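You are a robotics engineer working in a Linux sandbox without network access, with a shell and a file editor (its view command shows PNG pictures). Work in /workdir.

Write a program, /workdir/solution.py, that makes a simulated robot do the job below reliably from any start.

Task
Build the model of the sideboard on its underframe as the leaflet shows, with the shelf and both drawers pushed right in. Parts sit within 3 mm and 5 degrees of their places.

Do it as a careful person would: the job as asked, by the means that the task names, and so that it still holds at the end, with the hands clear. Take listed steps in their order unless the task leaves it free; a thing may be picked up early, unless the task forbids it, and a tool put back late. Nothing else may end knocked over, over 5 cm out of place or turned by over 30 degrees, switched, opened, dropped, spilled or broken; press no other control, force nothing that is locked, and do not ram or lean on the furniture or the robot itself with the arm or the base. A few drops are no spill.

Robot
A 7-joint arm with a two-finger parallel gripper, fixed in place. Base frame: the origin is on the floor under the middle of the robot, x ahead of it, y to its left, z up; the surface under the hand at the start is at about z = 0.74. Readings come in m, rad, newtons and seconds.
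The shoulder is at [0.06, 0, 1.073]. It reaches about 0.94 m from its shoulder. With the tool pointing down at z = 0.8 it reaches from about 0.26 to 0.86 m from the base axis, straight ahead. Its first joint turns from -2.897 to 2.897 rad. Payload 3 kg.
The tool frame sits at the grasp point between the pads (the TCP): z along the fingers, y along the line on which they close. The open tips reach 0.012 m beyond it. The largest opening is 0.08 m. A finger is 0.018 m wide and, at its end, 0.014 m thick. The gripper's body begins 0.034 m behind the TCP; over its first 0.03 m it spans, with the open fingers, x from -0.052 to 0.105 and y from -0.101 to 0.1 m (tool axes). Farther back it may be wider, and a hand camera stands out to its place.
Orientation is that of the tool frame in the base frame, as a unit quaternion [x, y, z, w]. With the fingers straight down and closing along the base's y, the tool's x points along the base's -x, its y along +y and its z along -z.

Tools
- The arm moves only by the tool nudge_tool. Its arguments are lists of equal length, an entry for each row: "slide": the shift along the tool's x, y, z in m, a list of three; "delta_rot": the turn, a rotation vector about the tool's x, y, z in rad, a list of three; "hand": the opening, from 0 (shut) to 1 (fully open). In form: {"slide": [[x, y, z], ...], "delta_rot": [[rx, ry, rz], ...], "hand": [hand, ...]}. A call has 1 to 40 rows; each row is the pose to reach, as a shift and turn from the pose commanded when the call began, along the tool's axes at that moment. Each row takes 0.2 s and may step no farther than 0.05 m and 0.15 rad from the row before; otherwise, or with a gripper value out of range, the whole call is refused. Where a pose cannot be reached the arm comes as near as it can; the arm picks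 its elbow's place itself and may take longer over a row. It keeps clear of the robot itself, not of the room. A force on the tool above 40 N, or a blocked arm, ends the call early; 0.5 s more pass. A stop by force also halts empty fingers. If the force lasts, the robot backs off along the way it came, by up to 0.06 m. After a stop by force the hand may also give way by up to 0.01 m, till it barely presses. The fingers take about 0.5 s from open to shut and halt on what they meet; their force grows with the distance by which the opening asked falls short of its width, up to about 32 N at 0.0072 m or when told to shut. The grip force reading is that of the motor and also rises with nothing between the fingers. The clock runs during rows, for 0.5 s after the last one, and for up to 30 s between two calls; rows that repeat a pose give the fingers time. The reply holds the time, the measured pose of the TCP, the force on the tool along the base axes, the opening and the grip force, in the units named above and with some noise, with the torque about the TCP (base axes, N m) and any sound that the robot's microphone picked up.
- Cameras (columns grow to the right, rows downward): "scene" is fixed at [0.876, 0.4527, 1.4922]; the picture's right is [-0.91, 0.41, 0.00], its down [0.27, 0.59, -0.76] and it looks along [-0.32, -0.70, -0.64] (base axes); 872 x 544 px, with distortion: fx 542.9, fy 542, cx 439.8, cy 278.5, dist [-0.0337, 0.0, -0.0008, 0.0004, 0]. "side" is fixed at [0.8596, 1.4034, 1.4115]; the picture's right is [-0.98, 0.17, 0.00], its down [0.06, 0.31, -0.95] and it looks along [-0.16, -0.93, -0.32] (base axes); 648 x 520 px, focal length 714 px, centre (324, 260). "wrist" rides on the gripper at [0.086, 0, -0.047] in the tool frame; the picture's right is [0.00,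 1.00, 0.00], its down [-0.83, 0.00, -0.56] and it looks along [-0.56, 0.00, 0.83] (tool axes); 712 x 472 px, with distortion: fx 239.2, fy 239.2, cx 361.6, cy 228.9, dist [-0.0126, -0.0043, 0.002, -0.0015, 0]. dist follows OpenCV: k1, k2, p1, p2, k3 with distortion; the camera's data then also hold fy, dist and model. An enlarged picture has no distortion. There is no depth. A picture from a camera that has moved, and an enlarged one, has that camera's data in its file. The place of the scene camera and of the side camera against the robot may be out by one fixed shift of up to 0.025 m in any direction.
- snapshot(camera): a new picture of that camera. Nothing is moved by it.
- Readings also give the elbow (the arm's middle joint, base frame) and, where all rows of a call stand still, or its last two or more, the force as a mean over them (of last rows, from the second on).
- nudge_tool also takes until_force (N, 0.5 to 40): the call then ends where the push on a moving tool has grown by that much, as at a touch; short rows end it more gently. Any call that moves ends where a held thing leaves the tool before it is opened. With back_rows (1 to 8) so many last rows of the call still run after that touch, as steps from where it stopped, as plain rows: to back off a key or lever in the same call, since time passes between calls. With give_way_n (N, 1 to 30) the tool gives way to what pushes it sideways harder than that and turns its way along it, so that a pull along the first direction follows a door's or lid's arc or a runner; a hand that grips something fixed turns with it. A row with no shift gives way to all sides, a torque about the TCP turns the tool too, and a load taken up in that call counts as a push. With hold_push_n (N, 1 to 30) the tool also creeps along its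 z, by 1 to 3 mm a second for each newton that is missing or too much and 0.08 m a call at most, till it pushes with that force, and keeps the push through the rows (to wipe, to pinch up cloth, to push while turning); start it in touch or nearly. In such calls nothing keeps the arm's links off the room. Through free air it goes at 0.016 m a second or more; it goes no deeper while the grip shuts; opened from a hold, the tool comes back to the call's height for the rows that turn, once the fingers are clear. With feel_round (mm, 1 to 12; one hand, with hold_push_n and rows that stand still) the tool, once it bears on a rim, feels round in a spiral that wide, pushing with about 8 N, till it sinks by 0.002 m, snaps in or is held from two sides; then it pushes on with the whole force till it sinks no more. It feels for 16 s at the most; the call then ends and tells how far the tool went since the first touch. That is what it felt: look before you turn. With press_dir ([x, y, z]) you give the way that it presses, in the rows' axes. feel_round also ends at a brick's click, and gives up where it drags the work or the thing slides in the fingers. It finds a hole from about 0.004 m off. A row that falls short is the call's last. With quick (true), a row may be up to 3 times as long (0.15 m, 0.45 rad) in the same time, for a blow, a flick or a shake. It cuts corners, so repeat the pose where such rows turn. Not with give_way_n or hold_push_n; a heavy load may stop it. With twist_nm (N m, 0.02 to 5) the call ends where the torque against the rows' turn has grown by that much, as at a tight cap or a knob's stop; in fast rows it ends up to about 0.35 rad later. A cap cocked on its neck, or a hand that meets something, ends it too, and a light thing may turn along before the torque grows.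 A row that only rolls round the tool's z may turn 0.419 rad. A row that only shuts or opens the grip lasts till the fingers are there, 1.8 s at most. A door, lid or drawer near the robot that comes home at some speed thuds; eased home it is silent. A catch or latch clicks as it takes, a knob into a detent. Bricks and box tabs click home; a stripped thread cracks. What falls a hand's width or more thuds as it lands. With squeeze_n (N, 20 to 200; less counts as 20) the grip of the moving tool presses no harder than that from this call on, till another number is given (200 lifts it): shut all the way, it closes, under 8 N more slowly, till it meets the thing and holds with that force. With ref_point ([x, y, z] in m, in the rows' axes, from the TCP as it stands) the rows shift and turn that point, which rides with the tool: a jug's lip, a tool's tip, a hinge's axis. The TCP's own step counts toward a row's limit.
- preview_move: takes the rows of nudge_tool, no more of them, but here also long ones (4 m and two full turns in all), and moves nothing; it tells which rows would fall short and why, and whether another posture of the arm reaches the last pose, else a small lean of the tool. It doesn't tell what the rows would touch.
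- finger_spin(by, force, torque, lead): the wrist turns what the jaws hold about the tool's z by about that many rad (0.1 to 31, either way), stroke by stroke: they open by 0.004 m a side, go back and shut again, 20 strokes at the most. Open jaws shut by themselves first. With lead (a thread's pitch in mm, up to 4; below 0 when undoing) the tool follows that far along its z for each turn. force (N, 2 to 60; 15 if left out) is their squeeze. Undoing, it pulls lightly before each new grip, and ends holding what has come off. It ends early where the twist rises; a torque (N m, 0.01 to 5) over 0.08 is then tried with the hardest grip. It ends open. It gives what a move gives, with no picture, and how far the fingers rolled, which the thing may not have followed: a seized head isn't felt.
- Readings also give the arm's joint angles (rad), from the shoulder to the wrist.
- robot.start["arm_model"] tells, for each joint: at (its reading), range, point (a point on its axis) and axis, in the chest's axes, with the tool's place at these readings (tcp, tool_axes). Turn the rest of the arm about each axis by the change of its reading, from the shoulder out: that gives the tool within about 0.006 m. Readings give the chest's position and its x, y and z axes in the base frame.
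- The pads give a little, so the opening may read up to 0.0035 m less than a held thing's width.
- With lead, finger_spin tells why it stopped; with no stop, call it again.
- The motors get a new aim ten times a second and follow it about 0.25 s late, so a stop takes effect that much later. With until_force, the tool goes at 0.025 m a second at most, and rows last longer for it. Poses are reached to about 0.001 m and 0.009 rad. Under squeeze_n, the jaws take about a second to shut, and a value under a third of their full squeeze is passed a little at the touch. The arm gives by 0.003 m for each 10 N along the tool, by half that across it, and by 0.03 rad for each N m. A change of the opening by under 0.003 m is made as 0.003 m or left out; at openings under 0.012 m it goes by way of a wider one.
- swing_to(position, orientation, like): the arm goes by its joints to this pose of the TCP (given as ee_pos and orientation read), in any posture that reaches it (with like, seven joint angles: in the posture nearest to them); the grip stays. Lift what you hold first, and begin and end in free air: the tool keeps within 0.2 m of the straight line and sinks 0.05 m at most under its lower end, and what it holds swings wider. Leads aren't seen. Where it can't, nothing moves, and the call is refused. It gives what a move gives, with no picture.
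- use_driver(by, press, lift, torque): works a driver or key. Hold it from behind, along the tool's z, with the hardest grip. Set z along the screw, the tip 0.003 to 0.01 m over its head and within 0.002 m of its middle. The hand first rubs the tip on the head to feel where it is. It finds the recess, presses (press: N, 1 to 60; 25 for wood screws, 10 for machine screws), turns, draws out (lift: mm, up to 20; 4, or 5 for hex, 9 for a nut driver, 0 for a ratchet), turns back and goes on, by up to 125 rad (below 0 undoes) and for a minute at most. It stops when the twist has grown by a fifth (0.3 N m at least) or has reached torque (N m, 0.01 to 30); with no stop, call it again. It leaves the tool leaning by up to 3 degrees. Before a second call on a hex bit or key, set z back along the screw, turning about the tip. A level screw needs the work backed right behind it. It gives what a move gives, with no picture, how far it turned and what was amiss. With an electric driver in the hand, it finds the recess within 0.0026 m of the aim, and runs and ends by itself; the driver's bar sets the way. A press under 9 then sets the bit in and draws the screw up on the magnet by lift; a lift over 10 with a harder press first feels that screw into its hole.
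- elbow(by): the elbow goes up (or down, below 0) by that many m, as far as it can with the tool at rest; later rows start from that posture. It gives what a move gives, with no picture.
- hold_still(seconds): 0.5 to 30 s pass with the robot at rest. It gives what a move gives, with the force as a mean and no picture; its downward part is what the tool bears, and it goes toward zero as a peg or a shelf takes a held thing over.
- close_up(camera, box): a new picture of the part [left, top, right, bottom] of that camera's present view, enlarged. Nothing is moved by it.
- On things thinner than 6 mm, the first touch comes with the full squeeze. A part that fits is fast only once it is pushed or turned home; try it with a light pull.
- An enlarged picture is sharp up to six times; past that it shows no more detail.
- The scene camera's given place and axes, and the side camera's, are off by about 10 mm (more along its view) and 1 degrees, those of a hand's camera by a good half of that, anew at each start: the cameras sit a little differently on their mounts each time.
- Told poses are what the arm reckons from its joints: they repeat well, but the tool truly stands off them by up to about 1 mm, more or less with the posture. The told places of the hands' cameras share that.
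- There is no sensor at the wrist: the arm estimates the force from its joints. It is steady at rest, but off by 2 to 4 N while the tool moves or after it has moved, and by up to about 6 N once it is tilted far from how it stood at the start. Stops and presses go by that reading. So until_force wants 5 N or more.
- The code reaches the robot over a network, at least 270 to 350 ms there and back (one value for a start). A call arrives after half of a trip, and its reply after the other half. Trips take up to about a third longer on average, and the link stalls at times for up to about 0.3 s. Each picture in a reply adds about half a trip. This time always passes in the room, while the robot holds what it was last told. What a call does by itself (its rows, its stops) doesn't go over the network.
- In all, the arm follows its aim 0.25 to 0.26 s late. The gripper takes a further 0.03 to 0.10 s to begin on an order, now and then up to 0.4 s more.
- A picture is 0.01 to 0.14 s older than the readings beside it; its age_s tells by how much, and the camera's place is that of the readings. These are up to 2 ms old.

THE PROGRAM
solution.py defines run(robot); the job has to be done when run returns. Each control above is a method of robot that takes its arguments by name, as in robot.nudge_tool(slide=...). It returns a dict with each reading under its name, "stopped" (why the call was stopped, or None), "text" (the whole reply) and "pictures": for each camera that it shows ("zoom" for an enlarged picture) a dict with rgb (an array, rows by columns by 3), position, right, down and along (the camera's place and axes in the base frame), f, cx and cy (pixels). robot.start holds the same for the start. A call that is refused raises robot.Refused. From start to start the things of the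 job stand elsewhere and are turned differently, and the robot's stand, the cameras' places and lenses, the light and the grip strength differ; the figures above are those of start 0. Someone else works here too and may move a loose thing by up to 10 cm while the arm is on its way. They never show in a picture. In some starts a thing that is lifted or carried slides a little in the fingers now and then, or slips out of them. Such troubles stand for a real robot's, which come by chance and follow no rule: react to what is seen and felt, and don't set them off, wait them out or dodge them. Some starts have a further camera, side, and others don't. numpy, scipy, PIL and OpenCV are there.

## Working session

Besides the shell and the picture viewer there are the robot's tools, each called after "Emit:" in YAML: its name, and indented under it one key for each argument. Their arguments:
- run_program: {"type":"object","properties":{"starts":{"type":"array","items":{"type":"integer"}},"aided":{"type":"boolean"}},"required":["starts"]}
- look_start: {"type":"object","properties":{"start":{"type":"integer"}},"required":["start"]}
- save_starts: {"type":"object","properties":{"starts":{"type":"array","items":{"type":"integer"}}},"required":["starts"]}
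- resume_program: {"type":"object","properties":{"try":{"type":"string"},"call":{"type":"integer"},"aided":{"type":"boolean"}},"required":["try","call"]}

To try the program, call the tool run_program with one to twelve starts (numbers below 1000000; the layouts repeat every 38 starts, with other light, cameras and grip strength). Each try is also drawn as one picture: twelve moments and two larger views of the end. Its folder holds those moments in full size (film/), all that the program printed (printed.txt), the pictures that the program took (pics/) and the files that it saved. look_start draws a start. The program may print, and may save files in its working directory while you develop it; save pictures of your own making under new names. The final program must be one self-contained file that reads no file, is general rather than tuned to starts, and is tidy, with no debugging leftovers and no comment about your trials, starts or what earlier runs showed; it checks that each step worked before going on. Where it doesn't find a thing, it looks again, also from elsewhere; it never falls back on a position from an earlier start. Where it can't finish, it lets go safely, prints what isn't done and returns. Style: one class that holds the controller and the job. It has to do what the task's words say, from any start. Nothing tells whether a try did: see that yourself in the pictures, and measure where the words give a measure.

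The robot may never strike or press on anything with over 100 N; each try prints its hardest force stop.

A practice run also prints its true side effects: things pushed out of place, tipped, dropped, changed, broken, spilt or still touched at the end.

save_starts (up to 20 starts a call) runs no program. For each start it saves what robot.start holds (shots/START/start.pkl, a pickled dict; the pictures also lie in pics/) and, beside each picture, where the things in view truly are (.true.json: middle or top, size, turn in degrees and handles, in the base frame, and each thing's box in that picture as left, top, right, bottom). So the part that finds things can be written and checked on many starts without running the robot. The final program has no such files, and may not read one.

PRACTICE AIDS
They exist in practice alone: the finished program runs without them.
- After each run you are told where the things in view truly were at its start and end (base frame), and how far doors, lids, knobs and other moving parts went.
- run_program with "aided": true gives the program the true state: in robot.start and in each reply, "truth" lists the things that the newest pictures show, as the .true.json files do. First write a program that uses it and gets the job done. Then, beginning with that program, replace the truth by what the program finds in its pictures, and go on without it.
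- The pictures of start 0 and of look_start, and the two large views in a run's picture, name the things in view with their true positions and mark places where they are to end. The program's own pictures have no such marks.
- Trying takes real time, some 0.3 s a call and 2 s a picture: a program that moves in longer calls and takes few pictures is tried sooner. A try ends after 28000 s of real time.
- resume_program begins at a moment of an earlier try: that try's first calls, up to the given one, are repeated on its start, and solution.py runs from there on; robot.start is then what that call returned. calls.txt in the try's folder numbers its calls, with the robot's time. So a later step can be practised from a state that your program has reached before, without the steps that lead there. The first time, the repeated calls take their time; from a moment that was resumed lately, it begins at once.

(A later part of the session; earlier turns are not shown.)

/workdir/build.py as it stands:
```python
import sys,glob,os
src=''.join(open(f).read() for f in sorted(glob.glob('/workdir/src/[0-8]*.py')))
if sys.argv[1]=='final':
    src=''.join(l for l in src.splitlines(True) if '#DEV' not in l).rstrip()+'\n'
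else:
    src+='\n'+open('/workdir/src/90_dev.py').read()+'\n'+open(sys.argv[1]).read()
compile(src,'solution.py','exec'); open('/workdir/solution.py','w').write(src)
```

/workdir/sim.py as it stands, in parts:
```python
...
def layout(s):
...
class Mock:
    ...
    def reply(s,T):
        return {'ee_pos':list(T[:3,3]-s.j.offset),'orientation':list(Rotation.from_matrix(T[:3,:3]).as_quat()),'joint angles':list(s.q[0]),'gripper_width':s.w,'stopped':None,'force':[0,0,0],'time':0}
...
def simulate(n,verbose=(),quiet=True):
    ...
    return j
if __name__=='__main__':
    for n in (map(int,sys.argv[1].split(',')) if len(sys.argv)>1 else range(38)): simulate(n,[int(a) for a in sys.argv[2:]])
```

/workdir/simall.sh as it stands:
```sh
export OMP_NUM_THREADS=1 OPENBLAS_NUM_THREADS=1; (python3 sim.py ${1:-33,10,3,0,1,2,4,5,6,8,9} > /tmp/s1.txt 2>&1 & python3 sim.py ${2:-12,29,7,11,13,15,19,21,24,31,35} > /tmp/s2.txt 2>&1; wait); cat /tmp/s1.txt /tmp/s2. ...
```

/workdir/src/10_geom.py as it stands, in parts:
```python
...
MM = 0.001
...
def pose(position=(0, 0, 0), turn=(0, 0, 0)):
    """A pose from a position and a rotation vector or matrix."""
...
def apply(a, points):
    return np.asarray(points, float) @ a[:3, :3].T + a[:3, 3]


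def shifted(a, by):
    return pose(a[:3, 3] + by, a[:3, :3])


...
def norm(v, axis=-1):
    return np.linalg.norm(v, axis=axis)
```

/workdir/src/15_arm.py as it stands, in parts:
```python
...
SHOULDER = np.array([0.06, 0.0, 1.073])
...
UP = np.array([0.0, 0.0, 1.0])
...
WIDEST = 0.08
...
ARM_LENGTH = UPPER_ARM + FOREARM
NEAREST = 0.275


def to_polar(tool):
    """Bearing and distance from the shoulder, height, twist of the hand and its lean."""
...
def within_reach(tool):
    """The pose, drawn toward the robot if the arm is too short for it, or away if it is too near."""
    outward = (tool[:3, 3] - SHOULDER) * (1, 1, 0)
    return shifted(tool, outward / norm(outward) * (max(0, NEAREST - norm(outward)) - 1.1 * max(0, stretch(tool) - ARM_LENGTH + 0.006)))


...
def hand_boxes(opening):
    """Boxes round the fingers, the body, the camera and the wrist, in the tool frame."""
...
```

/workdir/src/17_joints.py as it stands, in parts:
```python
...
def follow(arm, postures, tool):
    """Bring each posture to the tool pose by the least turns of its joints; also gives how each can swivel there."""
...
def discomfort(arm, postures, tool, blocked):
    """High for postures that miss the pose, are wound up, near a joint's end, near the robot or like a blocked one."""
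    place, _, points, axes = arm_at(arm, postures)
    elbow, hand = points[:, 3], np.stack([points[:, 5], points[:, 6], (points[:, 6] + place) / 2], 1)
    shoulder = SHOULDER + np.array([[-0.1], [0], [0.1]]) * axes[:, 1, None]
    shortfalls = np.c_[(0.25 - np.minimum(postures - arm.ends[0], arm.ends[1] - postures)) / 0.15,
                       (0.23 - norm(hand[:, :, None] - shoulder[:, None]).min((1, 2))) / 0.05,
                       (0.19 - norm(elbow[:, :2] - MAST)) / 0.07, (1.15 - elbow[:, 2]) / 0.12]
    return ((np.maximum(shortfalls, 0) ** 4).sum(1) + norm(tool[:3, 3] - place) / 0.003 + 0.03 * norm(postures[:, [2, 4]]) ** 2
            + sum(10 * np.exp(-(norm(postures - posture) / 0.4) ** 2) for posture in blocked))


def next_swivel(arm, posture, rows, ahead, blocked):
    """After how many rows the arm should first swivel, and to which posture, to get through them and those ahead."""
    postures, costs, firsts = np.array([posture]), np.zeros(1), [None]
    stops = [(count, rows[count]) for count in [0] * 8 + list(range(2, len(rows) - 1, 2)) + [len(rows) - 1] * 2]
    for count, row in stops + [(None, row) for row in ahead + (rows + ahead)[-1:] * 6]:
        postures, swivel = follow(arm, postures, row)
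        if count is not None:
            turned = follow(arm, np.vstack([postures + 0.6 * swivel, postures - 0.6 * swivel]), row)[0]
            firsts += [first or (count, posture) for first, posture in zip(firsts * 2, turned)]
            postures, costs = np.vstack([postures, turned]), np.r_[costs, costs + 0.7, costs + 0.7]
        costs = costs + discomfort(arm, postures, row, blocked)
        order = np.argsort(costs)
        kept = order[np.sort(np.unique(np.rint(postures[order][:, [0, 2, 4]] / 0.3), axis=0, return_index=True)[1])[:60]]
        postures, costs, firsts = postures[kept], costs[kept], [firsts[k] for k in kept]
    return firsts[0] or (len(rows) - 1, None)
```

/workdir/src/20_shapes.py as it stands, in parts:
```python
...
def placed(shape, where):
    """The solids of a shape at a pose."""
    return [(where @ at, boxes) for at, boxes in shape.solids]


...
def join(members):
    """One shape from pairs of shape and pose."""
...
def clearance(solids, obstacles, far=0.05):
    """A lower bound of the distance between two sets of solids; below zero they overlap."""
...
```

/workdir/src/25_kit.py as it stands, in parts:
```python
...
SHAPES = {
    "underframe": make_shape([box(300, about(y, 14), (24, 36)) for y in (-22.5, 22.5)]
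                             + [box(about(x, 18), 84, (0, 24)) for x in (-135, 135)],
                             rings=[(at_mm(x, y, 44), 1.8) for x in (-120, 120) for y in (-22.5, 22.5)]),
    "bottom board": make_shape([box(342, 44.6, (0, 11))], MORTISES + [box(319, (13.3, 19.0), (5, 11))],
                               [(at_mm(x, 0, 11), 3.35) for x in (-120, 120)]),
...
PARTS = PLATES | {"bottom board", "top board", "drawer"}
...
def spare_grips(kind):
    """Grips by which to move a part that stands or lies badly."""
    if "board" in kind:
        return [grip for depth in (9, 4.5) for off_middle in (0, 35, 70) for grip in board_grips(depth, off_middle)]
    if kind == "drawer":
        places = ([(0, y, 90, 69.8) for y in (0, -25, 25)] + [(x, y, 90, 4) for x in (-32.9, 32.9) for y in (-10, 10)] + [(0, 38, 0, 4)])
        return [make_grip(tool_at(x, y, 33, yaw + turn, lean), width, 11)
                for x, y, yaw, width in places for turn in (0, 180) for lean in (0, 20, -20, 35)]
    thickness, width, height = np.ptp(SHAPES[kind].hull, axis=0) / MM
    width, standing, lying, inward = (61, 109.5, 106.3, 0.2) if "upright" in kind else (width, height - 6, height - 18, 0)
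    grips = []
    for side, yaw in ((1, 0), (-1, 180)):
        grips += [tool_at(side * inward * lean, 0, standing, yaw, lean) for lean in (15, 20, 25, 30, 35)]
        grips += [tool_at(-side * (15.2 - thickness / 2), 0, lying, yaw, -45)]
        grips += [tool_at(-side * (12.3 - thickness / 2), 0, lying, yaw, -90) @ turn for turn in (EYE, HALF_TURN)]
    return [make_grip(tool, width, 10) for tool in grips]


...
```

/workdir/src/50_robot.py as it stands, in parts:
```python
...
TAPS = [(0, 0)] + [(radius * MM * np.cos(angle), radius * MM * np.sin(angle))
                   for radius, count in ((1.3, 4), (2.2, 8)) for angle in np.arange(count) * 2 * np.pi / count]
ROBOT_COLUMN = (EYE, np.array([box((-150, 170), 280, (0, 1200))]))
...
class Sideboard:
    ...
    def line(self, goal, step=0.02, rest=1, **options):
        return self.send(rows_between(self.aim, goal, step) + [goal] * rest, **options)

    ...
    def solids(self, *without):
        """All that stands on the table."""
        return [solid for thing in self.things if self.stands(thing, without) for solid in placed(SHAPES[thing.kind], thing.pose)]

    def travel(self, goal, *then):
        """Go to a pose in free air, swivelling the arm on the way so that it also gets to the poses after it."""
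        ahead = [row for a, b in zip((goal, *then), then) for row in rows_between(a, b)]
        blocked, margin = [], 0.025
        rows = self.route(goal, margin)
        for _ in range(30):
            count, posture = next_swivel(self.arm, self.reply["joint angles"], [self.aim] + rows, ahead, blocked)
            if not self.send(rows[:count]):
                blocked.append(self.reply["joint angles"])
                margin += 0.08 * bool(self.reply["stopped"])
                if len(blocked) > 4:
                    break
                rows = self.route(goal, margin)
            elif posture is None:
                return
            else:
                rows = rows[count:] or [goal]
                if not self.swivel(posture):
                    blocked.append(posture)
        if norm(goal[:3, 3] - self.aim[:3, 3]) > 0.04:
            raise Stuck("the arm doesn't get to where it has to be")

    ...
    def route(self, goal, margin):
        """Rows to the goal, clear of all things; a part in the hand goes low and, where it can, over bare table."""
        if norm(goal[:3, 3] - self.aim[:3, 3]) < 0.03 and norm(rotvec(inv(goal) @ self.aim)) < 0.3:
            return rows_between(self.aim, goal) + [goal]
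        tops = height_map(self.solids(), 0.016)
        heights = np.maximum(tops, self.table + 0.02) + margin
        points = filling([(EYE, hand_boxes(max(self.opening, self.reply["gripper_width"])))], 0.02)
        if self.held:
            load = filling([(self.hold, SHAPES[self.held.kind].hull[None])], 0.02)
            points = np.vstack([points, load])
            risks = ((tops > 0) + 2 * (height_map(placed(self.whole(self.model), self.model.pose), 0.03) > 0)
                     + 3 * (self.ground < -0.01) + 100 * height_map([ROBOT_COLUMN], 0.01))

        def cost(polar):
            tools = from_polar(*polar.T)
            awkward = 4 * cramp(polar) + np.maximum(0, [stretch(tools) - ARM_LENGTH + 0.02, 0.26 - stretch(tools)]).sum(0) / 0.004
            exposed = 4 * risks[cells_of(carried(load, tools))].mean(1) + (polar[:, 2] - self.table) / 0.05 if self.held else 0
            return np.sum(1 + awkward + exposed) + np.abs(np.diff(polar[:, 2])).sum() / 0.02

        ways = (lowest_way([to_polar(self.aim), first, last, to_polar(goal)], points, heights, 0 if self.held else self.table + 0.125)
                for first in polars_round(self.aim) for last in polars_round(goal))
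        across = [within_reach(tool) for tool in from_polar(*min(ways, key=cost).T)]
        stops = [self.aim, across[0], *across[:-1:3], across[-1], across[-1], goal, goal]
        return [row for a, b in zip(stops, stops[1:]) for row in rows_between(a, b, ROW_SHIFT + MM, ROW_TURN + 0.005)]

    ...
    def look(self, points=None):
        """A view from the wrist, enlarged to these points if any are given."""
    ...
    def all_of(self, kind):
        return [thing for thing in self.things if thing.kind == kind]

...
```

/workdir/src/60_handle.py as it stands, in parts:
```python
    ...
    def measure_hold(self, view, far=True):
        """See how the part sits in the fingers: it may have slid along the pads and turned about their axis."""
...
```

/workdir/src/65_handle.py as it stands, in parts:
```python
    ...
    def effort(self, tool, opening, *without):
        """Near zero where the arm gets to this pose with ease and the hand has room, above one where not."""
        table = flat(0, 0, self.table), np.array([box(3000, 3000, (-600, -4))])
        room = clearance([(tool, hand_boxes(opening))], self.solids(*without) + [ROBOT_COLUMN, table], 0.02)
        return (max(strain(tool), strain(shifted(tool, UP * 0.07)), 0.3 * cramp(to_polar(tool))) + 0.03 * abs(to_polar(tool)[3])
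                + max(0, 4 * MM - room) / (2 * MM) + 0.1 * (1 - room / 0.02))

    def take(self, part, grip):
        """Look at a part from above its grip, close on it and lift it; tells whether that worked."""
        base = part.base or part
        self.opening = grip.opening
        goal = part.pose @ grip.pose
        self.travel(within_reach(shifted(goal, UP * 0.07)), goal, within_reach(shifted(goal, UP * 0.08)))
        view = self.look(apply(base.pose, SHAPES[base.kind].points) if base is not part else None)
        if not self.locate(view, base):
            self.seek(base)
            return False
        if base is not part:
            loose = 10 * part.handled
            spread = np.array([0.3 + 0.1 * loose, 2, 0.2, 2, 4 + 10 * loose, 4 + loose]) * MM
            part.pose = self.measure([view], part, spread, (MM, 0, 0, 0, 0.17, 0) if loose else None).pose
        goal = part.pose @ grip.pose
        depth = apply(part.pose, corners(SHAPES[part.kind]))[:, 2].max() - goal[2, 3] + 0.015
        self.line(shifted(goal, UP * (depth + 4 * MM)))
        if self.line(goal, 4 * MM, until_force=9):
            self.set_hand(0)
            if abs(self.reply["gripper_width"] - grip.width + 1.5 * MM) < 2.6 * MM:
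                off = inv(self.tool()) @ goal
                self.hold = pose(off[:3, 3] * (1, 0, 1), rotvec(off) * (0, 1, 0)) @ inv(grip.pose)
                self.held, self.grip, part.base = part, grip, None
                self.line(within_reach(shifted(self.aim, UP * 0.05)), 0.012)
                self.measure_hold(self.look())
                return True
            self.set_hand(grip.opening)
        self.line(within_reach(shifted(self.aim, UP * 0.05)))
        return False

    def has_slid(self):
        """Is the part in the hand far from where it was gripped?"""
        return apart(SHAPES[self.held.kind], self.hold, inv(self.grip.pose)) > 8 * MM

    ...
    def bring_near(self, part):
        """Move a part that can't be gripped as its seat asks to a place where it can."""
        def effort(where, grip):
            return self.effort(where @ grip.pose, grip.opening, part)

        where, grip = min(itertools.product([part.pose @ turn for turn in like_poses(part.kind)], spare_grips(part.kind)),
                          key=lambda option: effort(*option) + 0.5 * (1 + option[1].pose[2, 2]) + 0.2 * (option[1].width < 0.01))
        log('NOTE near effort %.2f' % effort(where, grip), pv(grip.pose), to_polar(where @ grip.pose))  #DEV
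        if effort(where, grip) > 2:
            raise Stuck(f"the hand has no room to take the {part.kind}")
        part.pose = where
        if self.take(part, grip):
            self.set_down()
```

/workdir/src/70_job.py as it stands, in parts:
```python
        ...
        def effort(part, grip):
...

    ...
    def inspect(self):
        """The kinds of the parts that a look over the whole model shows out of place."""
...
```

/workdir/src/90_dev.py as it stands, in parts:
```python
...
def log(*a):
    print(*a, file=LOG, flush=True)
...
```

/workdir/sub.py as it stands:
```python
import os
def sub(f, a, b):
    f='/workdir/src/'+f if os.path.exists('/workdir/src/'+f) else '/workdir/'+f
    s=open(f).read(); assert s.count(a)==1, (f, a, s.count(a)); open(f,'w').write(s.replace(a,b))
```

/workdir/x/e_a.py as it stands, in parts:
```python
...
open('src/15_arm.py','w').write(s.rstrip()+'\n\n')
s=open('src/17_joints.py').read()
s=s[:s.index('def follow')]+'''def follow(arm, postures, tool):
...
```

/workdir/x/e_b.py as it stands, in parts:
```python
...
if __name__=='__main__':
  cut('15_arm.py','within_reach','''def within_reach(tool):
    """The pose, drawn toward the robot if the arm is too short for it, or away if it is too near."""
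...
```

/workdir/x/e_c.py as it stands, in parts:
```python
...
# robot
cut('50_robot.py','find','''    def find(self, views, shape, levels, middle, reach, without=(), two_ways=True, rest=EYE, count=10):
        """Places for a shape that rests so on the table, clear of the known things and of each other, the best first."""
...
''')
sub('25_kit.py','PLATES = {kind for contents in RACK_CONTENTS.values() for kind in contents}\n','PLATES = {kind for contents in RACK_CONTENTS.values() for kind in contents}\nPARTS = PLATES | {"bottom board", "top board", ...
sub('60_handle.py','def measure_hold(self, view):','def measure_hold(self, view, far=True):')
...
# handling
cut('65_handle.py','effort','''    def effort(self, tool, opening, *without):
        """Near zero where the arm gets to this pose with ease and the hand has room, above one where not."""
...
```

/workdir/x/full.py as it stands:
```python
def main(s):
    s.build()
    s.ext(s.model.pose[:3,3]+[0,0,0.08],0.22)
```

```bash
cd /workdir; python3 - <<'EOF'
import sys; sys.path.insert(0,'x')
from e_b import cut
import inspect; print(inspect.getsource(cut))
s=open('src/17_joints.py').read()
i=s.index('def next_swivel')
s=s[:i]+'''def next_swivel(arm, posture, rows, ahead, blocked):
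    """After how many rows the arm should first swivel, and to which posture, to get through them and those ahead."""
    postures, costs, firsts = np.array([posture]), np.zeros(1), [None]
    stops = [(count, rows[count], 1 if count else 6) for count in (*range(0, len(rows) - 1, 2), len(rows) - 1)]
    for count, row, swivels in stops + [(None, row, 0) for row in ahead + (rows + ahead)[-1:] * 6]:
        postures, ways = follow(arm, postures, row)
        costs = costs + discomfort(arm, postures, row, blocked)
        for _ in range(swivels):
            before = np.tile(postures, (4, 1))
            turned, turned_ways = follow(arm, before + 0.6 * np.vstack([ways, -ways, 0 * ways + WRIST_ROLL, 0 * ways - WRIST_ROLL]), row)
            added = 0.7 + discomfort(arm, turned, row, blocked) + 100 * (norm(turned - before) > 1.2)
            firsts += [first or (count, posture) for first, posture in zip(firsts * 4, turned)]
            postures, ways, costs = np.vstack([postures, turned]), np.vstack([ways, turned_ways]), np.r_[costs, np.tile(costs, 4) + added]
            order = np.argsort(costs)
            kept = order[np.sort(np.unique(np.rint(postures[order][:, [2, 4]] / 0.3), axis=0, return_index=True)[1])[:60]]
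            postures, ways, costs, firsts = postures[kept], ways[kept], costs[kept], [firsts[k] for k in kept]
    return firsts[np.argmin(costs)] or (len(rows) - 1, None)
'''
open('src/17_joints.py','w').write(s)
from sub import sub
sub('15_arm.py','NEAREST = 0.275\n','NEAREST = 0.275\nWRIST_ROLL = np.array([0, 0, 0, 0, 1, 0, -1])\n')
EOF
bash simall.sh 33,10,0,2,18,22 29,7,1,4,16,20 | cut -c1-900
```

```text
def cut(f,name,new=''):
    s=open('src/'+f).read()
    m=re.search(r'^( *)def %s\('%name,s,re.M); assert m,name
    ind=m.group(1)
    e=re.search(r'^(%s(def |# -{5})%s)|\Z'%(ind,'|[A-Z_]+ =' if not ind else ''),s[m.end():],re.M)
    open('src/'+f,'w').write(s[:m.start()]+new+s[m.end()+e.start():])

33 rows 2188 swivels 43 t 28 [wide panel, drawer]  13:bar@T>take=.139 13:bar@take=.138 13:lim q4@take=.035 13:bar@T>sight=.141 15:lim q4@T>sight=.022 16:lim q4@T>sight=.006 17:lim q4@T>sight=.041
10 rows 2092 swivels 15 t 23 [drawer, drawer]  13:bar@T>take=.155 13:bar@take=.165 13:bar@T>sight=.165 16:room@T>take=-.001 16:HAND@take=-.001 16:room@T>set_down=.006 16:reach@T>take=-.005 16:lim q6@take=.022 16:bar@T>sight=.142 16:lim q4@T>sight=.000 16:reach@T>view_model=-.019
0 rows 2338 swivels 51 t 30 [upright, upright, drawer, drawer]  13:bar@T>take=.167 15:lim q4@T>sight=.026 15:reach@T>view_model=-.035 15:lim q7@T>view_model=-.079 15:lim q6@T>view_model=-.549 16:lim q6@T>take=-1.278 16:lim q7@T>take=-.524 16:reach@T>take=-.196 16:lim q6@take=-1.250 16:reach@take=-.211 16:lim q6@T>set_down=-1.507 16:reach@T>set_down=-.159 16:lim q6@set_down=-.659 16:lim q6@let_go=-.689 16:bar@T>sight=.141 16:lim q4@T>sight=-.061 16:reach@T>view_model=-.012 17:reach@let_go=-.020
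2 rows 2276 swivels 6 t 25 [upright, wide panel]  16:room@T>sight=-.000
18 rows 2143 swivels 6 t 24 [wide panel, drawer]  16:room@T>take=.001 16:HAND@take=.000 16:room@T>set_down=.006
22 rows 2280 swivels 16 t 26 [narrow panel, wide panel, drawer]  13:bar@T>take=.157 13:bar@take=.166 13:bar@T>sight=.167 15:reach@T>view_model=-.006 16:room@T>take=.008 16:reach@T>view_model=-.016
29 rows 2116 swivels 25 t 25 [drawer, drawer]  15:reach@T>push_home=-.014 16:lim q6@T>sight=-.152 16:lim q6@slide_in=-.139 16:lim q6@let_go=.026 16:lim q4@let_go=.001 16:lim q4@T>push_home=-.007 16:lim q6@T>push_home=-.298 16:lim q6@push_home=-.277 16:lim q6@T>view_model=-.081 16:lim q4@T>view_model=-.052 16:reach@T>view_model=-.035 17:room@T>take=.004 17:room@T>set_down=.008 17:bar@T>sight=.151
7 rows 2088 swivels 31 t 25 [drawer]  15:reach@T>push_home=-.003 16:lim q4@T>sight=.030 16:reach@T>view_model=-.003 17:room@T>set_down=.004 17:lim q4@T>sight=.049
1 rows 2159 swivels 28 t 26 [drawer, drawer]  15:room@T>level_shelf=.008 15:room@T>sight=.008 15:reach@T>push_home=-.003 16:reach@T>view_model=-.007
4 rows 2413 swivels 13 t 27 [upright, upright, wide panel, drawer, drawer]  16:reach@T>push_home=-.005
16 done 17 rows 1785 swivels 5 t 19 [drawer] Stopped: the hand has no room to take the drawer. Not done: upper draw 
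20 rows 2132 swivels 2 t 23 [wide panel, drawer]  16:room@T>take=.005
```

```bash
cd /workdir; python3 - <<'EOF'
s=open('src/17_joints.py').read()
i=s.index('def next_swivel')
s=s[:i]+'''def next_swivel(arm, posture, rows, ahead, blocked):
    """After how many rows the arm should first swivel, and to which posture, to get through them and those ahead."""
    for swivels in (0, 5):
        postures, costs, firsts = np.array([posture]), np.zeros(1), [None]
        for count, row in enumerate(rows + ahead + (rows + ahead)[-1:] * 6):
            before, (postures, ways) = postures, follow(arm, postures, row)
            costs = costs + 0.5 * discomfort(arm, postures, row, blocked) + (norm(postures - before) / 0.5) ** 4
            fresh = np.arange(len(costs) * (count < len(rows) and count % 2 == 0))
            for _ in range(swivels):
                if not len(fresh):
                    break
                known, fresh = len(costs), np.tile(fresh, 4)
                steps = 0.6 * np.where(np.arange(len(fresh))[:, None] < len(fresh) / 2, ways[fresh], WRIST_ROLL)
                turned, turned_ways = follow(arm, postures[fresh] + steps * np.repeat([1, -1, 1, -1], len(fresh) // 4)[:, None], row)
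                added = 0.7 + discomfort(arm, turned, row, blocked) + 100 * (norm(turned - postures[fresh]) > 1.2)
                firsts += [firsts[k] or (count, posture) for k, posture in zip(fresh, turned)]
                postures, ways, costs = np.vstack([postures, turned]), np.vstack([ways, turned_ways]), np.r_[costs, costs[fresh] + added]
                order = np.argsort(costs)
                kept = order[np.sort(np.unique(np.rint(postures[order][:, [2, 4]] / 0.3), axis=0, return_index=True)[1])[:80]]
                postures, ways, costs, firsts = postures[kept], ways[kept], costs[kept], [firsts[k] for k in kept]
                fresh = np.flatnonzero(kept >= known)
        if costs.min() < 1.5:
            break
    return firsts[np.argmin(costs)] or (len(rows) - 1, None)
'''
open('src/17_joints.py','w').write(s)
EOF
bash simall.sh 33,10,0,2,18,22 29,7,1,4,16,20 | cut -c1-900
```

```text
33 rows 2188 swivels 59 t 54 [wide panel, drawer]  2:lim q7@T>sight=-.044 2:lim q7@lower=.019 2:lim q7@let_go=.019 13:bar@T>take=.139 13:bar@take=.139 13:lim q4@take=.044 13:bar@T>sight=.142 15:lim q4@T>sight=.036 16:lim q4@T>sight=.005 17:bar@T>sight=.161 17:bar@slide_in=.165
10 rows 2091 swivels 21 t 31 [drawer, drawer]  13:bar@T>take=.153 13:bar@take=.165 13:bar@T>sight=.166 15:reach@T>view_model=-.012 16:room@T>take=-.001 16:HAND@take=-.001 16:room@T>set_down=.006 16:lim q5@T>sight=.023
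0 rows 2338 swivels 22 t 29 [upright, upright, drawer, drawer]  13:lim q1@T>sight=-.033 15:bar@T>sight=.153 16:lim q7@T>sight=.014 16:reach@T>sight=-.025 16:bar@T>sight=.170 16:lim q7@slide_in=.040 16:lim q7@T>push_home=-.159 17:bar@T>sight=.165 17:bar@slide_in=.168
2 rows 2276 swivels 9 t 20 [upright, wide panel]  16:room@T>sight=-.000
18 rows 2143 swivels 17 t 21 [wide panel, drawer]  16:room@T>take=.001 16:HAND@take=.000 16:room@T>set_down=.006
22 rows 2280 swivels 18 t 26 [narrow panel, wide panel, drawer]  13:bar@T>take=.154 13:bar@take=.167 13:bar@T>sight=.168 16:room@T>take=.008
29 rows 2115 swivels 35 t 28 [drawer, drawer]  15:lim q3@T>view_model=-.286 15:reach@T>view_model=-.038 16:bar@T>sight=.148 16:bar@slide_in=.155 16:bar@T>push_home=.162 16:lim q7@T>push_home=-.038 16:lim q7@push_home=-.025 16:lim q7@T>view_model=.004 16:bar@T>view_model=.162 17:room@T>take=.004 17:room@T>set_down=.008 17:bar@T>sight=.148
7 rows 2089 swivels 28 t 32 [drawer]  15:bar@T>sight=.160 16:lim q4@T>sight=.048 17:room@T>set_down=.004 17:lim q4@T>sight=.042
1 rows 2160 swivels 36 t 31 [drawer, drawer]  15:room@T>level_shelf=.008 15:room@T>sight=.008 15:bar@T>sight=.165 17:bar@T>sight=.165
4 rows 2413 swivels 5 t 19 [upright, upright, wide panel, drawer, drawer]  16:lim q6@T>push_home=.034 16:lim q6@push_home=.050
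16 done 17 rows 1785 swivels 8 t 16 [drawer] Stopped: the hand has no room to take the drawer. Not done: upper draw 
20 rows 2132 swivels 5 t 16 [wide panel, drawer]  16:room@T>take=.005
```

```bash
cd /workdir; export OMP_NUM_THREADS=1; f(){ python3 sim.py $1 $2 2>&1 | cut -c1-130 | sed -E 's/ +/ /g; s/polar//' | grep -v "^1. \(set_down\|level\)" | awk '/swivel/{c++; last=$0; next} {k=$2; if(k==pk && k!~/T>/ && !c) next; pk=k; if(c) printf "%dx%s ", c, substr(last,9); c=0; print}'; }; (f 33 2 > /tmp/a.txt & f 29 16 > /tmp/b.txt; wait; f 0 16 > /tmp/c.txt); head -12 /tmp/a.txt; tail -n +5 /tmp/b.txt | head -20; tail -n +5 /tmp/c.txt | head -20
```

```text
2 T>take 19  [ 0.45 0.52 0.9 0.92 -0. -0. ] q [-1.33 -1.08 1.68 2.22 1.22 1.2 -1.69]
2 take 3  [ 0.45 0.52 0.87 0.92 -0. -0. ] q [-1.35 -1.1 1.73 2.21 1.26 1.17 -1.7 ]
2 T>sight 14  [-0.11 0.56 0.86 2.73 -0. -0. ] q [-2.1 -0.9 1.92 2.1 1.07 1. -3.4 ]
2x[-2.56 -0.46 2.46 2.16 0.47 0.67 -3.05] 2 T>sight 12  [-0.39 0.45 0.89 3.44 -0. -0. ] q [-2.67 -0.06 2.29 2.56 0.08 0.55 -3.5 ]
2 lower 1  [-0.37 0.45 0.89 3.42 -0. -0. ] q [-2.66 -0.06 2.3 2.57 0.08 0.54 -3.47]
2 let_go 1  [-0.37 0.45 0.86 3.42 -0. -0. ] q [-2.71 -0.19 2.38 2.56 0.3 0.46 -3.63]
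16 T>take 4  [ 0.88 0.51 0.87 -0.41 -0.1 -0.22] q [ 1.85 0.37 -0.85 2.47 0.56 0.26 0.05]
1x[ 1.57 0.28 -0.62 2.49 0.19 0.21 0.32] 16 T>take 5  [ 0.91 0.49 0.85 -0.43 -0.2 -0.44] q [ 1.78 0.38 -0.76 2.67 0.1 -0.22 0.54]
16 take 4  [ 0.91 0.49 0.8 -0.43 -0.2 -0.44] q [ 1.59 0.53 -0.57 2.63 0.05 -0.34 0.62]
10x[-0.37 0.73 1.17 2.48 -1.93 0.72 1.85] 16 T>sight 2  [ 0.91 0.49 0.83 -0.43 -0.2 -0.44] q [-0.37 0.73 1.17 2.48 -1.93 0.72 1.85]
1x[-0.54 1.1 1.32 2.52 -2.04 1.04 1.7 ] 16 T>sight 10  [ 0.36 0.33 0.82 -0.26 -0.13 -0.47] q [-1.51 0.88 1.38 2.95 -2.25 0.83 1.73]
1x[-1.4 0.57 1.41 2.9 -2.26 0.59 1.97] 16 T>sight 6  [ 0.18 0.31 0.82 -0.19 -0.09 -0.48] q [-1.65 0.53 1.45 2.93 -2.33 0.52 1.97]
16 slide_in 5  [ 0.16 0.33 0.82 -0.18 -0.09 -0.48] q [-1.59 0.53 1.4 2.88 -2.3 0.51 1.94]
16 let_go 1  [ 0.14 0.39 0.82 -0.15 -0.08 -0.48] q [-1.39 0.59 1.24 2.71 -2.2 0.5 1.82]
16 T>push_home 6  [ 0.16 0.34 0.81 -0.18 -0.1 -0.57] q [-1.46 0.56 1.29 2.85 -2.49 0.58 2.12]
16 push_home 2  [ 0.15 0.35 0.81 -0.17 -0.1 -0.57] q [-1.44 0.56 1.27 2.83 -2.48 0.58 2.1 ]
16 T>view_model 2  [ 0.15 0.36 0.9 -0.17 -0.1 -0.57] q [-2.12 0.35 2.01 2.85 -2.14 0.27 1.93]
1x[-1.96 0.62 1.79 2.9 -2.05 0.5 1.68] 16 T>view_model 9  [ 0.12 0.45 0.93 -0.14 -0. -0. ] q [-1.58 0.53 1.66 2.52 -0.74 0.83 0.67]
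16 T>take 18  [ 0.04 0.52 0.85 -0.43 -0.2 -0.44] q [-1.27 0.82 1.24 2.42 -1.87 0.81 1.73]
16 take 4  [ 0.04 0.52 0.8 -0.43 -0.2 -0.44] q [-1.17 0.91 1.12 2.38 -2.01 0.82 1.81]
1x[-0.97 0.57 0.92 2.37 -1.83 0.53 1.87] 16 T>sight 10  [-0.31 0.37 0.94 -0.07 -0.03 -0.49] q [-1.6 -0.47 0.97 2.8 -1.76 -0.49 1.7 ]
1x[-1.34 -0.33 0.74 2.75 -2. -0.34 1.91] 16 T>sight 4  [-0.62 0.34 0.91 -0.07 -0.03 -0.49] q [-0.79 -0.25 -0.14 2.88 -1.97 -0.09 1.74]
1x[-0.68 -0.27 -0.27 2.91 -1.89 -0.05 1.64] 16 T>sight 2  [-0.65 0.34 0.9 -0.07 -0.03 -0.49] q [-0.53 -0.24 -0.42 2.87 -2.09 -0.02 1.85]
2x[ 0.07 -0.51 -1.11 2.97 -1.84 0.29 1.41] 16 T>sight 3  [-0.65 0.34 0.82 -0.07 -0.03 -0.49] q [ 0.86 -0.41 -1.83 2.82 -2.44 0.35 2.05]
16 slide_in 5  [-0.65 0.35 0.82 -0.06 -0.03 -0.49] q [ 0.94 -0.42 -1.89 2.77 -2.39 0.34 2. ]
16 let_go 1  [-0.66 0.42 0.82 -0.06 -0.03 -0.49] q [ 1.15 -0.5 -2.07 2.61 -2.23 0.34 1.83]
16 T>push_home 6  [-0.65 0.37 0.81 -0.06 -0.04 -0.58] q [ 1.08 -0.44 -1.99 2.74 -2.61 0.42 2.24]
1x[ 0.85 -0.71 -1.9 2.8 -2.48 0.59 1.86] 16 T>push_home 1  [-0.65 0.37 0.81 -0.06 -0.04 -0.58] q [ 0.85 -0.71 -1.9 2.8 -2.48 0.59 1.86]
16 push_home 2  [-0.66 0.37 0.81 -0.06 -0.04 -0.58] q [ 0.87 -0.72 -1.91 2.78 -2.47 0.58 1.85]
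16 T>view_model 11  [-0.67 0.47 0.93 -0.05 -0. -0. ] q [ 0.89 -0.35 -1.58 2.46 -0.54 0.75 0.44]
```

```bash
cd /workdir; python3 - <<'EOF'
from sub import sub
sub('17_joints.py','0.03 * norm(postures[:, [2, 4]]) ** 2','0.1 * postures[:, 2] ** 2 + 0.03 * postures[:, 4] ** 2')
sub('17_joints.py','''    return firsts[np.argmin(costs)] or (len(rows) - 1, None)''','''    return *(firsts[np.argmin(costs)] or (len(rows) - 1, None)), costs.min()''')
sub('17_joints.py','''    """After how many rows the arm should first swivel, and to which posture, to get through them and those ahead."""''','''    """After how many rows the arm should first swivel to get through them and those ahead, to which posture, and how hard it all is."""''')
sub('50_robot.py','''        rows = self.route(goal, margin)
        for _ in range(30):
            count, posture = next_swivel(self.arm, self.reply["joint angles"], [self.aim] + rows, ahead, blocked)
''','''
        def plan(rows):
            return next_swivel(self.arm, self.reply["joint angles"], [self.aim] + rows, ahead, blocked)

        def easiest_route():
            low = self.route(goal, margin)
            cost = plan(low)[2]
            log('     plan cost %.1f' % cost)  #DEV
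            if cost < 20:
                return low
            high = self.route(goal, margin + 0.11)
            log('     high cost %.1f' % plan(high)[2])  #DEV
            return high if plan(high)[2] < cost - 5 else low

        rows = easiest_route()
        for _ in range(40):
            count, posture, _ = plan(rows)
''')
sub('50_robot.py','''                    break
                rows = self.route(goal, margin)''','''                    break
                rows = easiest_route()''')
sub('50_robot.py','''        if norm(goal[:3, 3] - self.aim[:3, 3]) < 0.03 and''','''        if margin < 0.1 and norm(goal[:3, 3] - self.aim[:3, 3]) < 0.03 and''')
EOF
bash simall.sh 33,10,0,2,18,22 29,7,1,4,16,20 | cut -c1-900
```

```text
33 rows 2192 swivels 52 t 58 [wide panel, drawer]  13:bar@T>take=.139 13:bar@take=.139 13:lim q4@take=.049 13:bar@T>sight=.141 15:lim q4@T>sight=.033 16:lim q4@T>sight=-.002 17:lim q4@T>sight=.039
10 rows 2091 swivels 37 t 37 [drawer, drawer]  13:bar@T>take=.152 13:bar@take=.165 13:bar@T>sight=.166 15:reach@T>view_model=-.014 16:room@T>take=-.001 16:HAND@take=-.001 16:room@T>set_down=.006
0 rows 2337 swivels 32 t 40 [upright, upright, drawer, drawer]  13:bar@T>take=.168 15:bar@T>sight=.154 15:reach@T>view_model=-.013 17:bar@T>sight=.158 17:bar@slide_in=.162
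2 rows 2276 swivels 10 t 23 [upright, wide panel]  16:room@T>sight=-.000
18 rows 2143 swivels 24 t 29 [wide panel, drawer]  16:room@T>take=.001 16:HAND@take=.000 16:room@T>set_down=.006
22 rows 2280 swivels 27 t 36 [narrow panel, wide panel, drawer]  13:bar@T>take=.157 13:bar@take=.167 13:bar@T>sight=.168 16:room@T>take=.008 16:reach@T>view_model=-.005
29 rows 2132 swivels 34 t 32 [drawer, drawer]  15:lim q3@T>view_model=-.046 15:reach@T>view_model=-.036 15:mast@T>view_model=.077 16:lim q6@T>sight=-.052 16:lim q4@T>view_model=.008 16:reach@T>view_model=-.002 16:bar@T>view_model=.165 16:mast@T>view_model=.077 17:room@T>take=.004 17:room@T>set_down=.008 17:bar@T>sight=.154 17:bar@slide_in=.157 17:bar@T>push_home=.160 17:bar@push_home=.167 17:bar@T>view_model=.169
7 rows 2089 swivels 43 t 39 [drawer]  15:bar@T>sight=.160 16:lim q4@T>sight=.048 17:room@T>set_down=.004 17:lim q4@T>sight=.033
1 rows 2159 swivels 30 t 35 [drawer, drawer]  15:room@T>level_shelf=.008 15:room@T>sight=.008 15:bar@T>sight=.163 17:bar@T>sight=.157 17:bar@slide_in=.161
4 rows 2413 swivels 7 t 24 [upright, upright, wide panel, drawer, drawer]  16:lim q6@T>push_home=.030 16:lim q6@push_home=.047
16 done 17 rows 1785 swivels 10 t 20 [drawer] Stopped: the hand has no room to take the drawer. Not done: upper draw 
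20 rows 2132 swivels 6 t 21 [wide panel, drawer]  16:room@T>take=.005
```

```bash
cd /workdir; cat > x/d16.py <<'EOF'
exec(open('sim.py').read().split("if __name__")[0])
import io
ims=[]
for n in map(int,sys.argv[1].split(',')):
    j=layout(n); S=1200
    im=np.full((700,700,3),255,np.uint8)
    def px(P): return np.int32(np.c_[350-(P[:,1]-c[1])*S*.55,350-(P[:,0]-c[0])*S*.55])
    c=j.model.pose[:3,3]
    for t in j.things:
        for at,b in placed(SHAPES[t.kind],t.pose):
            for lo,hi in b:
                P=apply(at,np.array(list(itertools.product(*np.array([lo,hi]).T)))); cv2.polylines(im,[cv2.convexHull(px(P))],True,(0,0,255) if t.kind=='drawer' else (90,90,90),1)
        if t.kind=='drawer': cv2.circle(im,tuple(px(apply(t.pose,[[0,-.05,0]]))[0]),3,(255,0,0),-1)
    cv2.circle(im,tuple(px(SHOULDER[None])[0]),5,(0,0,0),-1); cv2.putText(im,str(n),(10,30),0,1,(0,0,0)); ims.append(im[100:])
    for d in j.all_of('drawer'):
        others=[t for t in j.things if t.kind in PARTS and t.kind!='drawer']
        print(n,to_polar(d.pose)[:2],sorted('%.1f'%j.effort(d.pose@g.pose,g.opening,d,*others) for g in spare_grips('drawer') if j.effort(d.pose@g.pose,g.opening,d,*others)<9)[:6])
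cv2.imwrite('/tmp/m.png',np.hstack(ims))
EOF
python3 x/d16.py 16,10
```

```text
16 [-0.34  0.6 ] ['0.0', '0.0', '0.0', '0.0', '0.0', '0.0']
16 [-1.13  0.61] ['0.0', '0.0', '0.0', '0.0', '0.0', '0.0']
10 [-0.13  0.52] ['0.0', '0.0', '0.0', '0.0', '0.0', '0.0']
10 [-1.15  0.48] ['0.0', '0.0', '0.0', '0.0', '0.0', '0.0']
```

View /tmp/m.png

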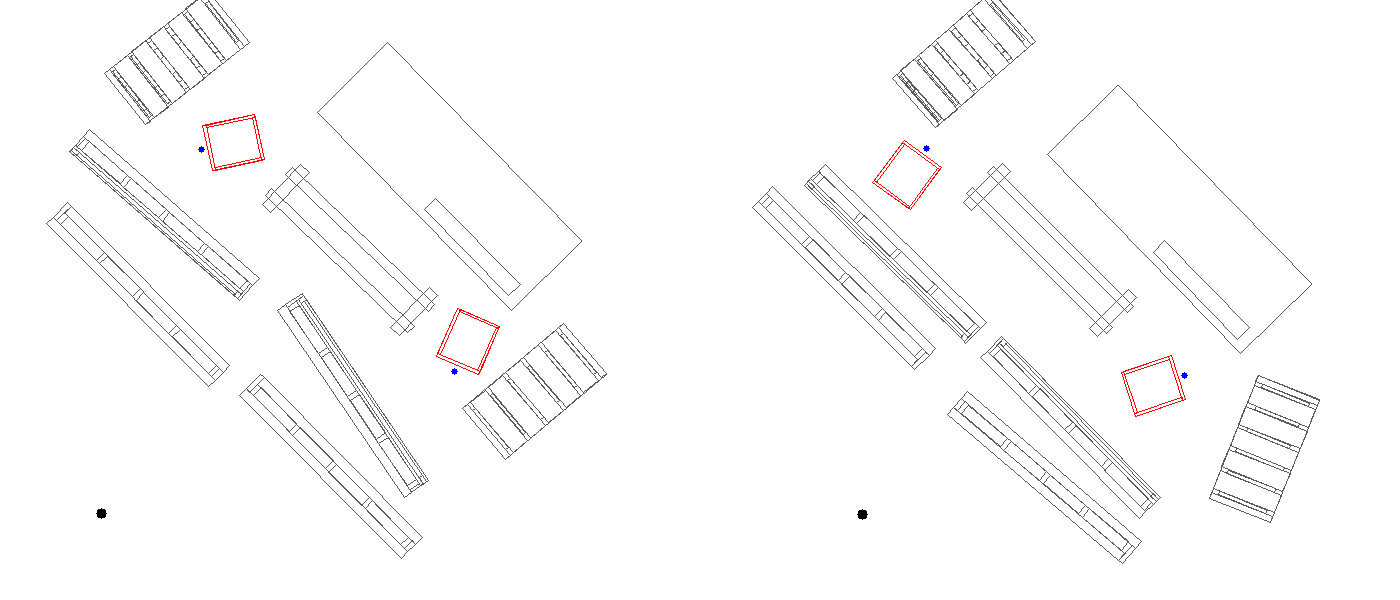

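```bash
cd /workdir; python3 - <<'EOF'
from sub import sub
sub('25_kit.py','''+ [(0, 38, 0, 4)])''','''
                  + [(x, y, 0, width) for x in (-18, 18) for y, width in ((38, 4), (-37.5, 5))])''')
sub('25_kit.py','for y in (-10, 10)] \n','for y in (-10, 10)]\n')
EOF
python3 sim.py 16 | cut -c1-400; python3 - <<'EOF'
exec(open('sim.py').read().split("if __name__")[0])
import io,contextlib
for n in (10,18):
    with contextlib.redirect_stdout(io.StringIO()) as o: simulate(n,quiet=False)
    t=o.getvalue(); print('\n'.join(l[:150] for l in t[t.index('STEP 16'):].splitlines() if 'MOUNT' in l or 'NOTE near' in l))
EOF
```

```text
16 done 18 rows 2001 swivels 11 t 25 ['drawer']  17:room@T>set_down=0.006
MOUNT drawer effort 4.11 polar [-1.16  0.52  0.78  3.05  0.04  0.49]
NOTE near effort 0.08 [0.00 -25.00 33.00 | -2031.6 -2031.6 -358.2] [-1.16  0.51  0.77 -0.09  0.03  0.35]
MOUNT drawer effort 0.38 polar [-1.26  0.43  0.78 -0.43 -0.21 -0.44]
MOUNT drawer effort 16.65 polar [-0.16  0.55  0.78  2.67  0.17  0.34]
NOTE near effort 0.02 [0.00 25.00 33.00 | 2031.6 2031.6 -358.2] [-0.11  0.5   0.77 -0.52 -0.17 -0.3 ]
MOUNT drawer effort 0.01 polar [ 0.01  0.49  0.78 -0.43 -0.16 -0.35]
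MOUNT drawer effort 2.81 polar [ 0.41  0.58  0.78 -0.87 -0.37 -0.32]
NOTE near effort 0.02 [-18.00 -37.50 33.00 | 3093.9 -0.0 545.5] [ 0.43  0.6   0.77  0.68 -0.22  0.27]
MOUNT drawer effort 0.08 polar [ 0.67  0.49  0.78 -0.43 -0.2  -0.44]
MOUNT drawer effort 0.08 polar [-0.55  0.57  0.78  2.64  0.07  0.12]
```

```bash
cd /workdir; python3 - <<'EOF'
from sub import sub
sub('25_kit.py','for lean in (0, 20, -20, 35)]','for lean in (0, 20, -20, 30)]')
exec(open('sim.py').read().split("if __name__")[0])
_n=Mock.note
def note(s,what,v):
    if what in('HAND','room') and v<0.004:
        j=s.j; T=s.trace[-1][1]
        print(j.done,what,j.where,'%.3f'%v,to_polar(T),[(t.kind,k) for t in j.things for k in range(11) if t is not j.held and clearance([(T,hand_boxes(s.w)[k:k+1])],placed(SHAPES[t.kind],t.pose))<0.004])
    _n(s,what,v)
Mock.note=note
simulate(10); simulate(2)
EOF
```

```text
10 done 18 rows 2091 swivels 37 t 43 ['drawer', 'drawer']  13:bar@T>take=0.152 13:bar@take=0.165 13:bar@T>sight=0.166 15:reach@T>view_model=-0.014 16:room@T>take=-0.001 16:HAND@take=-0.001 16:room@T>set_down=0.006
2 done 18 rows 2276 swivels 10 t 26 ['upright', 'wide panel']  16:room@T>sight=-0.000
```

```bash
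cd /workdir; cat > x/why.py <<'EOF'
exec(open('sim.py').read().split("if __name__")[0])
_n=Mock.note
def note(s,what,v):
    if what in('HAND','room') and v<0.004:
        j=s.j; T=s.trace[-1][1]
        print(j.done,what,j.where,'%.3f'%v,to_polar(T),[(t.kind,k) for t in j.things for k in range(11) if t is not j.held and clearance([(T,hand_boxes(s.w)[k:k+1])],placed(SHAPES[t.kind],t.pose))<0.006],[t.kind for t in j.things if j.held and t is not j.held and clearance(placed(SHAPES[j.held.kind],T@j.hold),placed(SHAPES[t.kind],t.pose))<0.006],file=sys.stderr)
    _n(s,what,v)
Mock.note=note
simulate(int(sys.argv[1]))
EOF
export OMP_NUM_THREADS=1; (python3 x/why.py 10 & python3 x/why.py 2; wait) 2>&1 | cut -c1-220
```

```text
16 room T>sight 0.002 [-0.34  0.59  0.83  1.49  0.49 -0.04] [] ['bottom board', 'upright']
16 room T>sight -0.000 [-0.34  0.59  0.87  1.49  0.49 -0.04] [] ['top board', 'upright']
16 room T>take -0.001 [-1.16  0.51  0.88 -0.09  0.03  0.35] [] []
16 room T>take -0.001 [-1.16  0.51  0.84 -0.09  0.03  0.35] [('top board', 6)] []
16 HAND take 0.000 [-1.16  0.51  0.84 -0.09  0.03  0.35] [('top board', 6)] []
16 HAND take -0.001 [-1.16  0.51  0.83 -0.09  0.03  0.35] [('top board', 6), ('top board', 7)] []
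16 HAND take 0.001 [-1.16  0.51  0.81 -0.09  0.03  0.35] [('top board', 6), ('top board', 7)] []
16 HAND take 0.001 [-1.16  0.51  0.8  -0.09  0.03  0.35] [('top board', 7), ('drawer', 0), ('drawer', 3)] []
16 HAND take 0.002 [-1.16  0.51  0.8  -0.09  0.03  0.35] [('top board', 7), ('drawer', 0), ('drawer', 3)] []
16 HAND take 0.002 [-1.16  0.51  0.78 -0.09  0.03  0.35] [('top board', 7)] []
16 HAND take 0.000 [-1.16  0.51  0.79 -0.09  0.03  0.35] [('top board', 7)] []
16 HAND take -0.001 [-1.16  0.51  0.8  -0.09  0.03  0.35] [('top board', 7)] []
16 HAND take 0.000 [-1.16  0.51  0.81 -0.09  0.03  0.35] [('top board', 6), ('top board', 7)] []
16 HAND take 0.000 [-1.16  0.51  0.82 -0.09  0.03  0.35] [('top board', 6), ('top board', 7)] []
2 done 18 rows 2276 swivels 10 t 26 ['upright', 'wide panel']  16:room@T>sight=-0.000
10 done 18 rows 2091 swivels 37 t 42 ['drawer', 'drawer']  13:bar@T>take=0.152 13:bar@take=0.165 13:bar@T>sight=0.166 15:reach@T>view_model=-0.014 16:room@T>take=-0.001 16:HAND@take=-0.001 16:room@T>set_down=0.006
```

```bash
cd /workdir; python3 - <<'EOF'
from sub import sub
sub('65_handle.py','''        room = clearance([(tool, hand_boxes(opening))], self.solids(*without) + [ROBOT_COLUMN, table], 0.02)''',
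'''        hands = [(shifted(tool, UP * height), hand_boxes(opening)) for height in (0, 0.04)]
        room = clearance(hands, self.solids(*without) + [ROBOT_COLUMN, table], 0.02)''')
sub('65_handle.py','''                self.line(within_reach(shifted(self.aim, UP * 0.05)), 0.012)
                self.measure_hold(self.look())
                return True
''','''                self.line(within_reach(shifted(self.aim, UP * 0.05)), 0.012)
                self.measure_hold(self.look())
                if base is part:
                    self.make_room()
                return True
''')
sub('65_handle.py','''    def has_slid(self):''','''    def make_room(self):
        """Take the part in the hand a little aside if it hangs close beside the model."""
        def room(tool):
            return clearance(placed(SHAPES[self.held.kind], tool @ self.hold) + [(tool, hand_boxes(WIDEST))], others, 0.02)

        others = self.solids()
        if room(self.aim) < 8 * MM:
            self.line(max((shifted(self.aim, way) for way in 7 * np.c_[TAPS[5:], np.zeros(8)]), key=room), 0.005)

    def has_slid(self):''')
EOF
export OMP_NUM_THREADS=1; (python3 x/why.py 10 & python3 x/why.py 2; wait) 2>&1 | cut -c1-220
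```

```text
2 done 18 rows 2283 swivels 9 t 26 ['upright', 'wide panel']  
10 done 18 rows 2097 swivels 40 t 43 ['drawer', 'drawer']  13:bar@T>take=0.152 13:bar@take=0.165 13:bar@T>sight=0.166 15:reach@T>view_model=-0.014 16:lim q5@T>sight=0.022
```

```bash
cd /workdir; sed -i 's/hangs close beside the model/hangs close beside something/' src/65_handle.py; python3 build.py x/full.py; rm -rf old/src_028; cp -r src old/src_030
```

```text
(no output)
```

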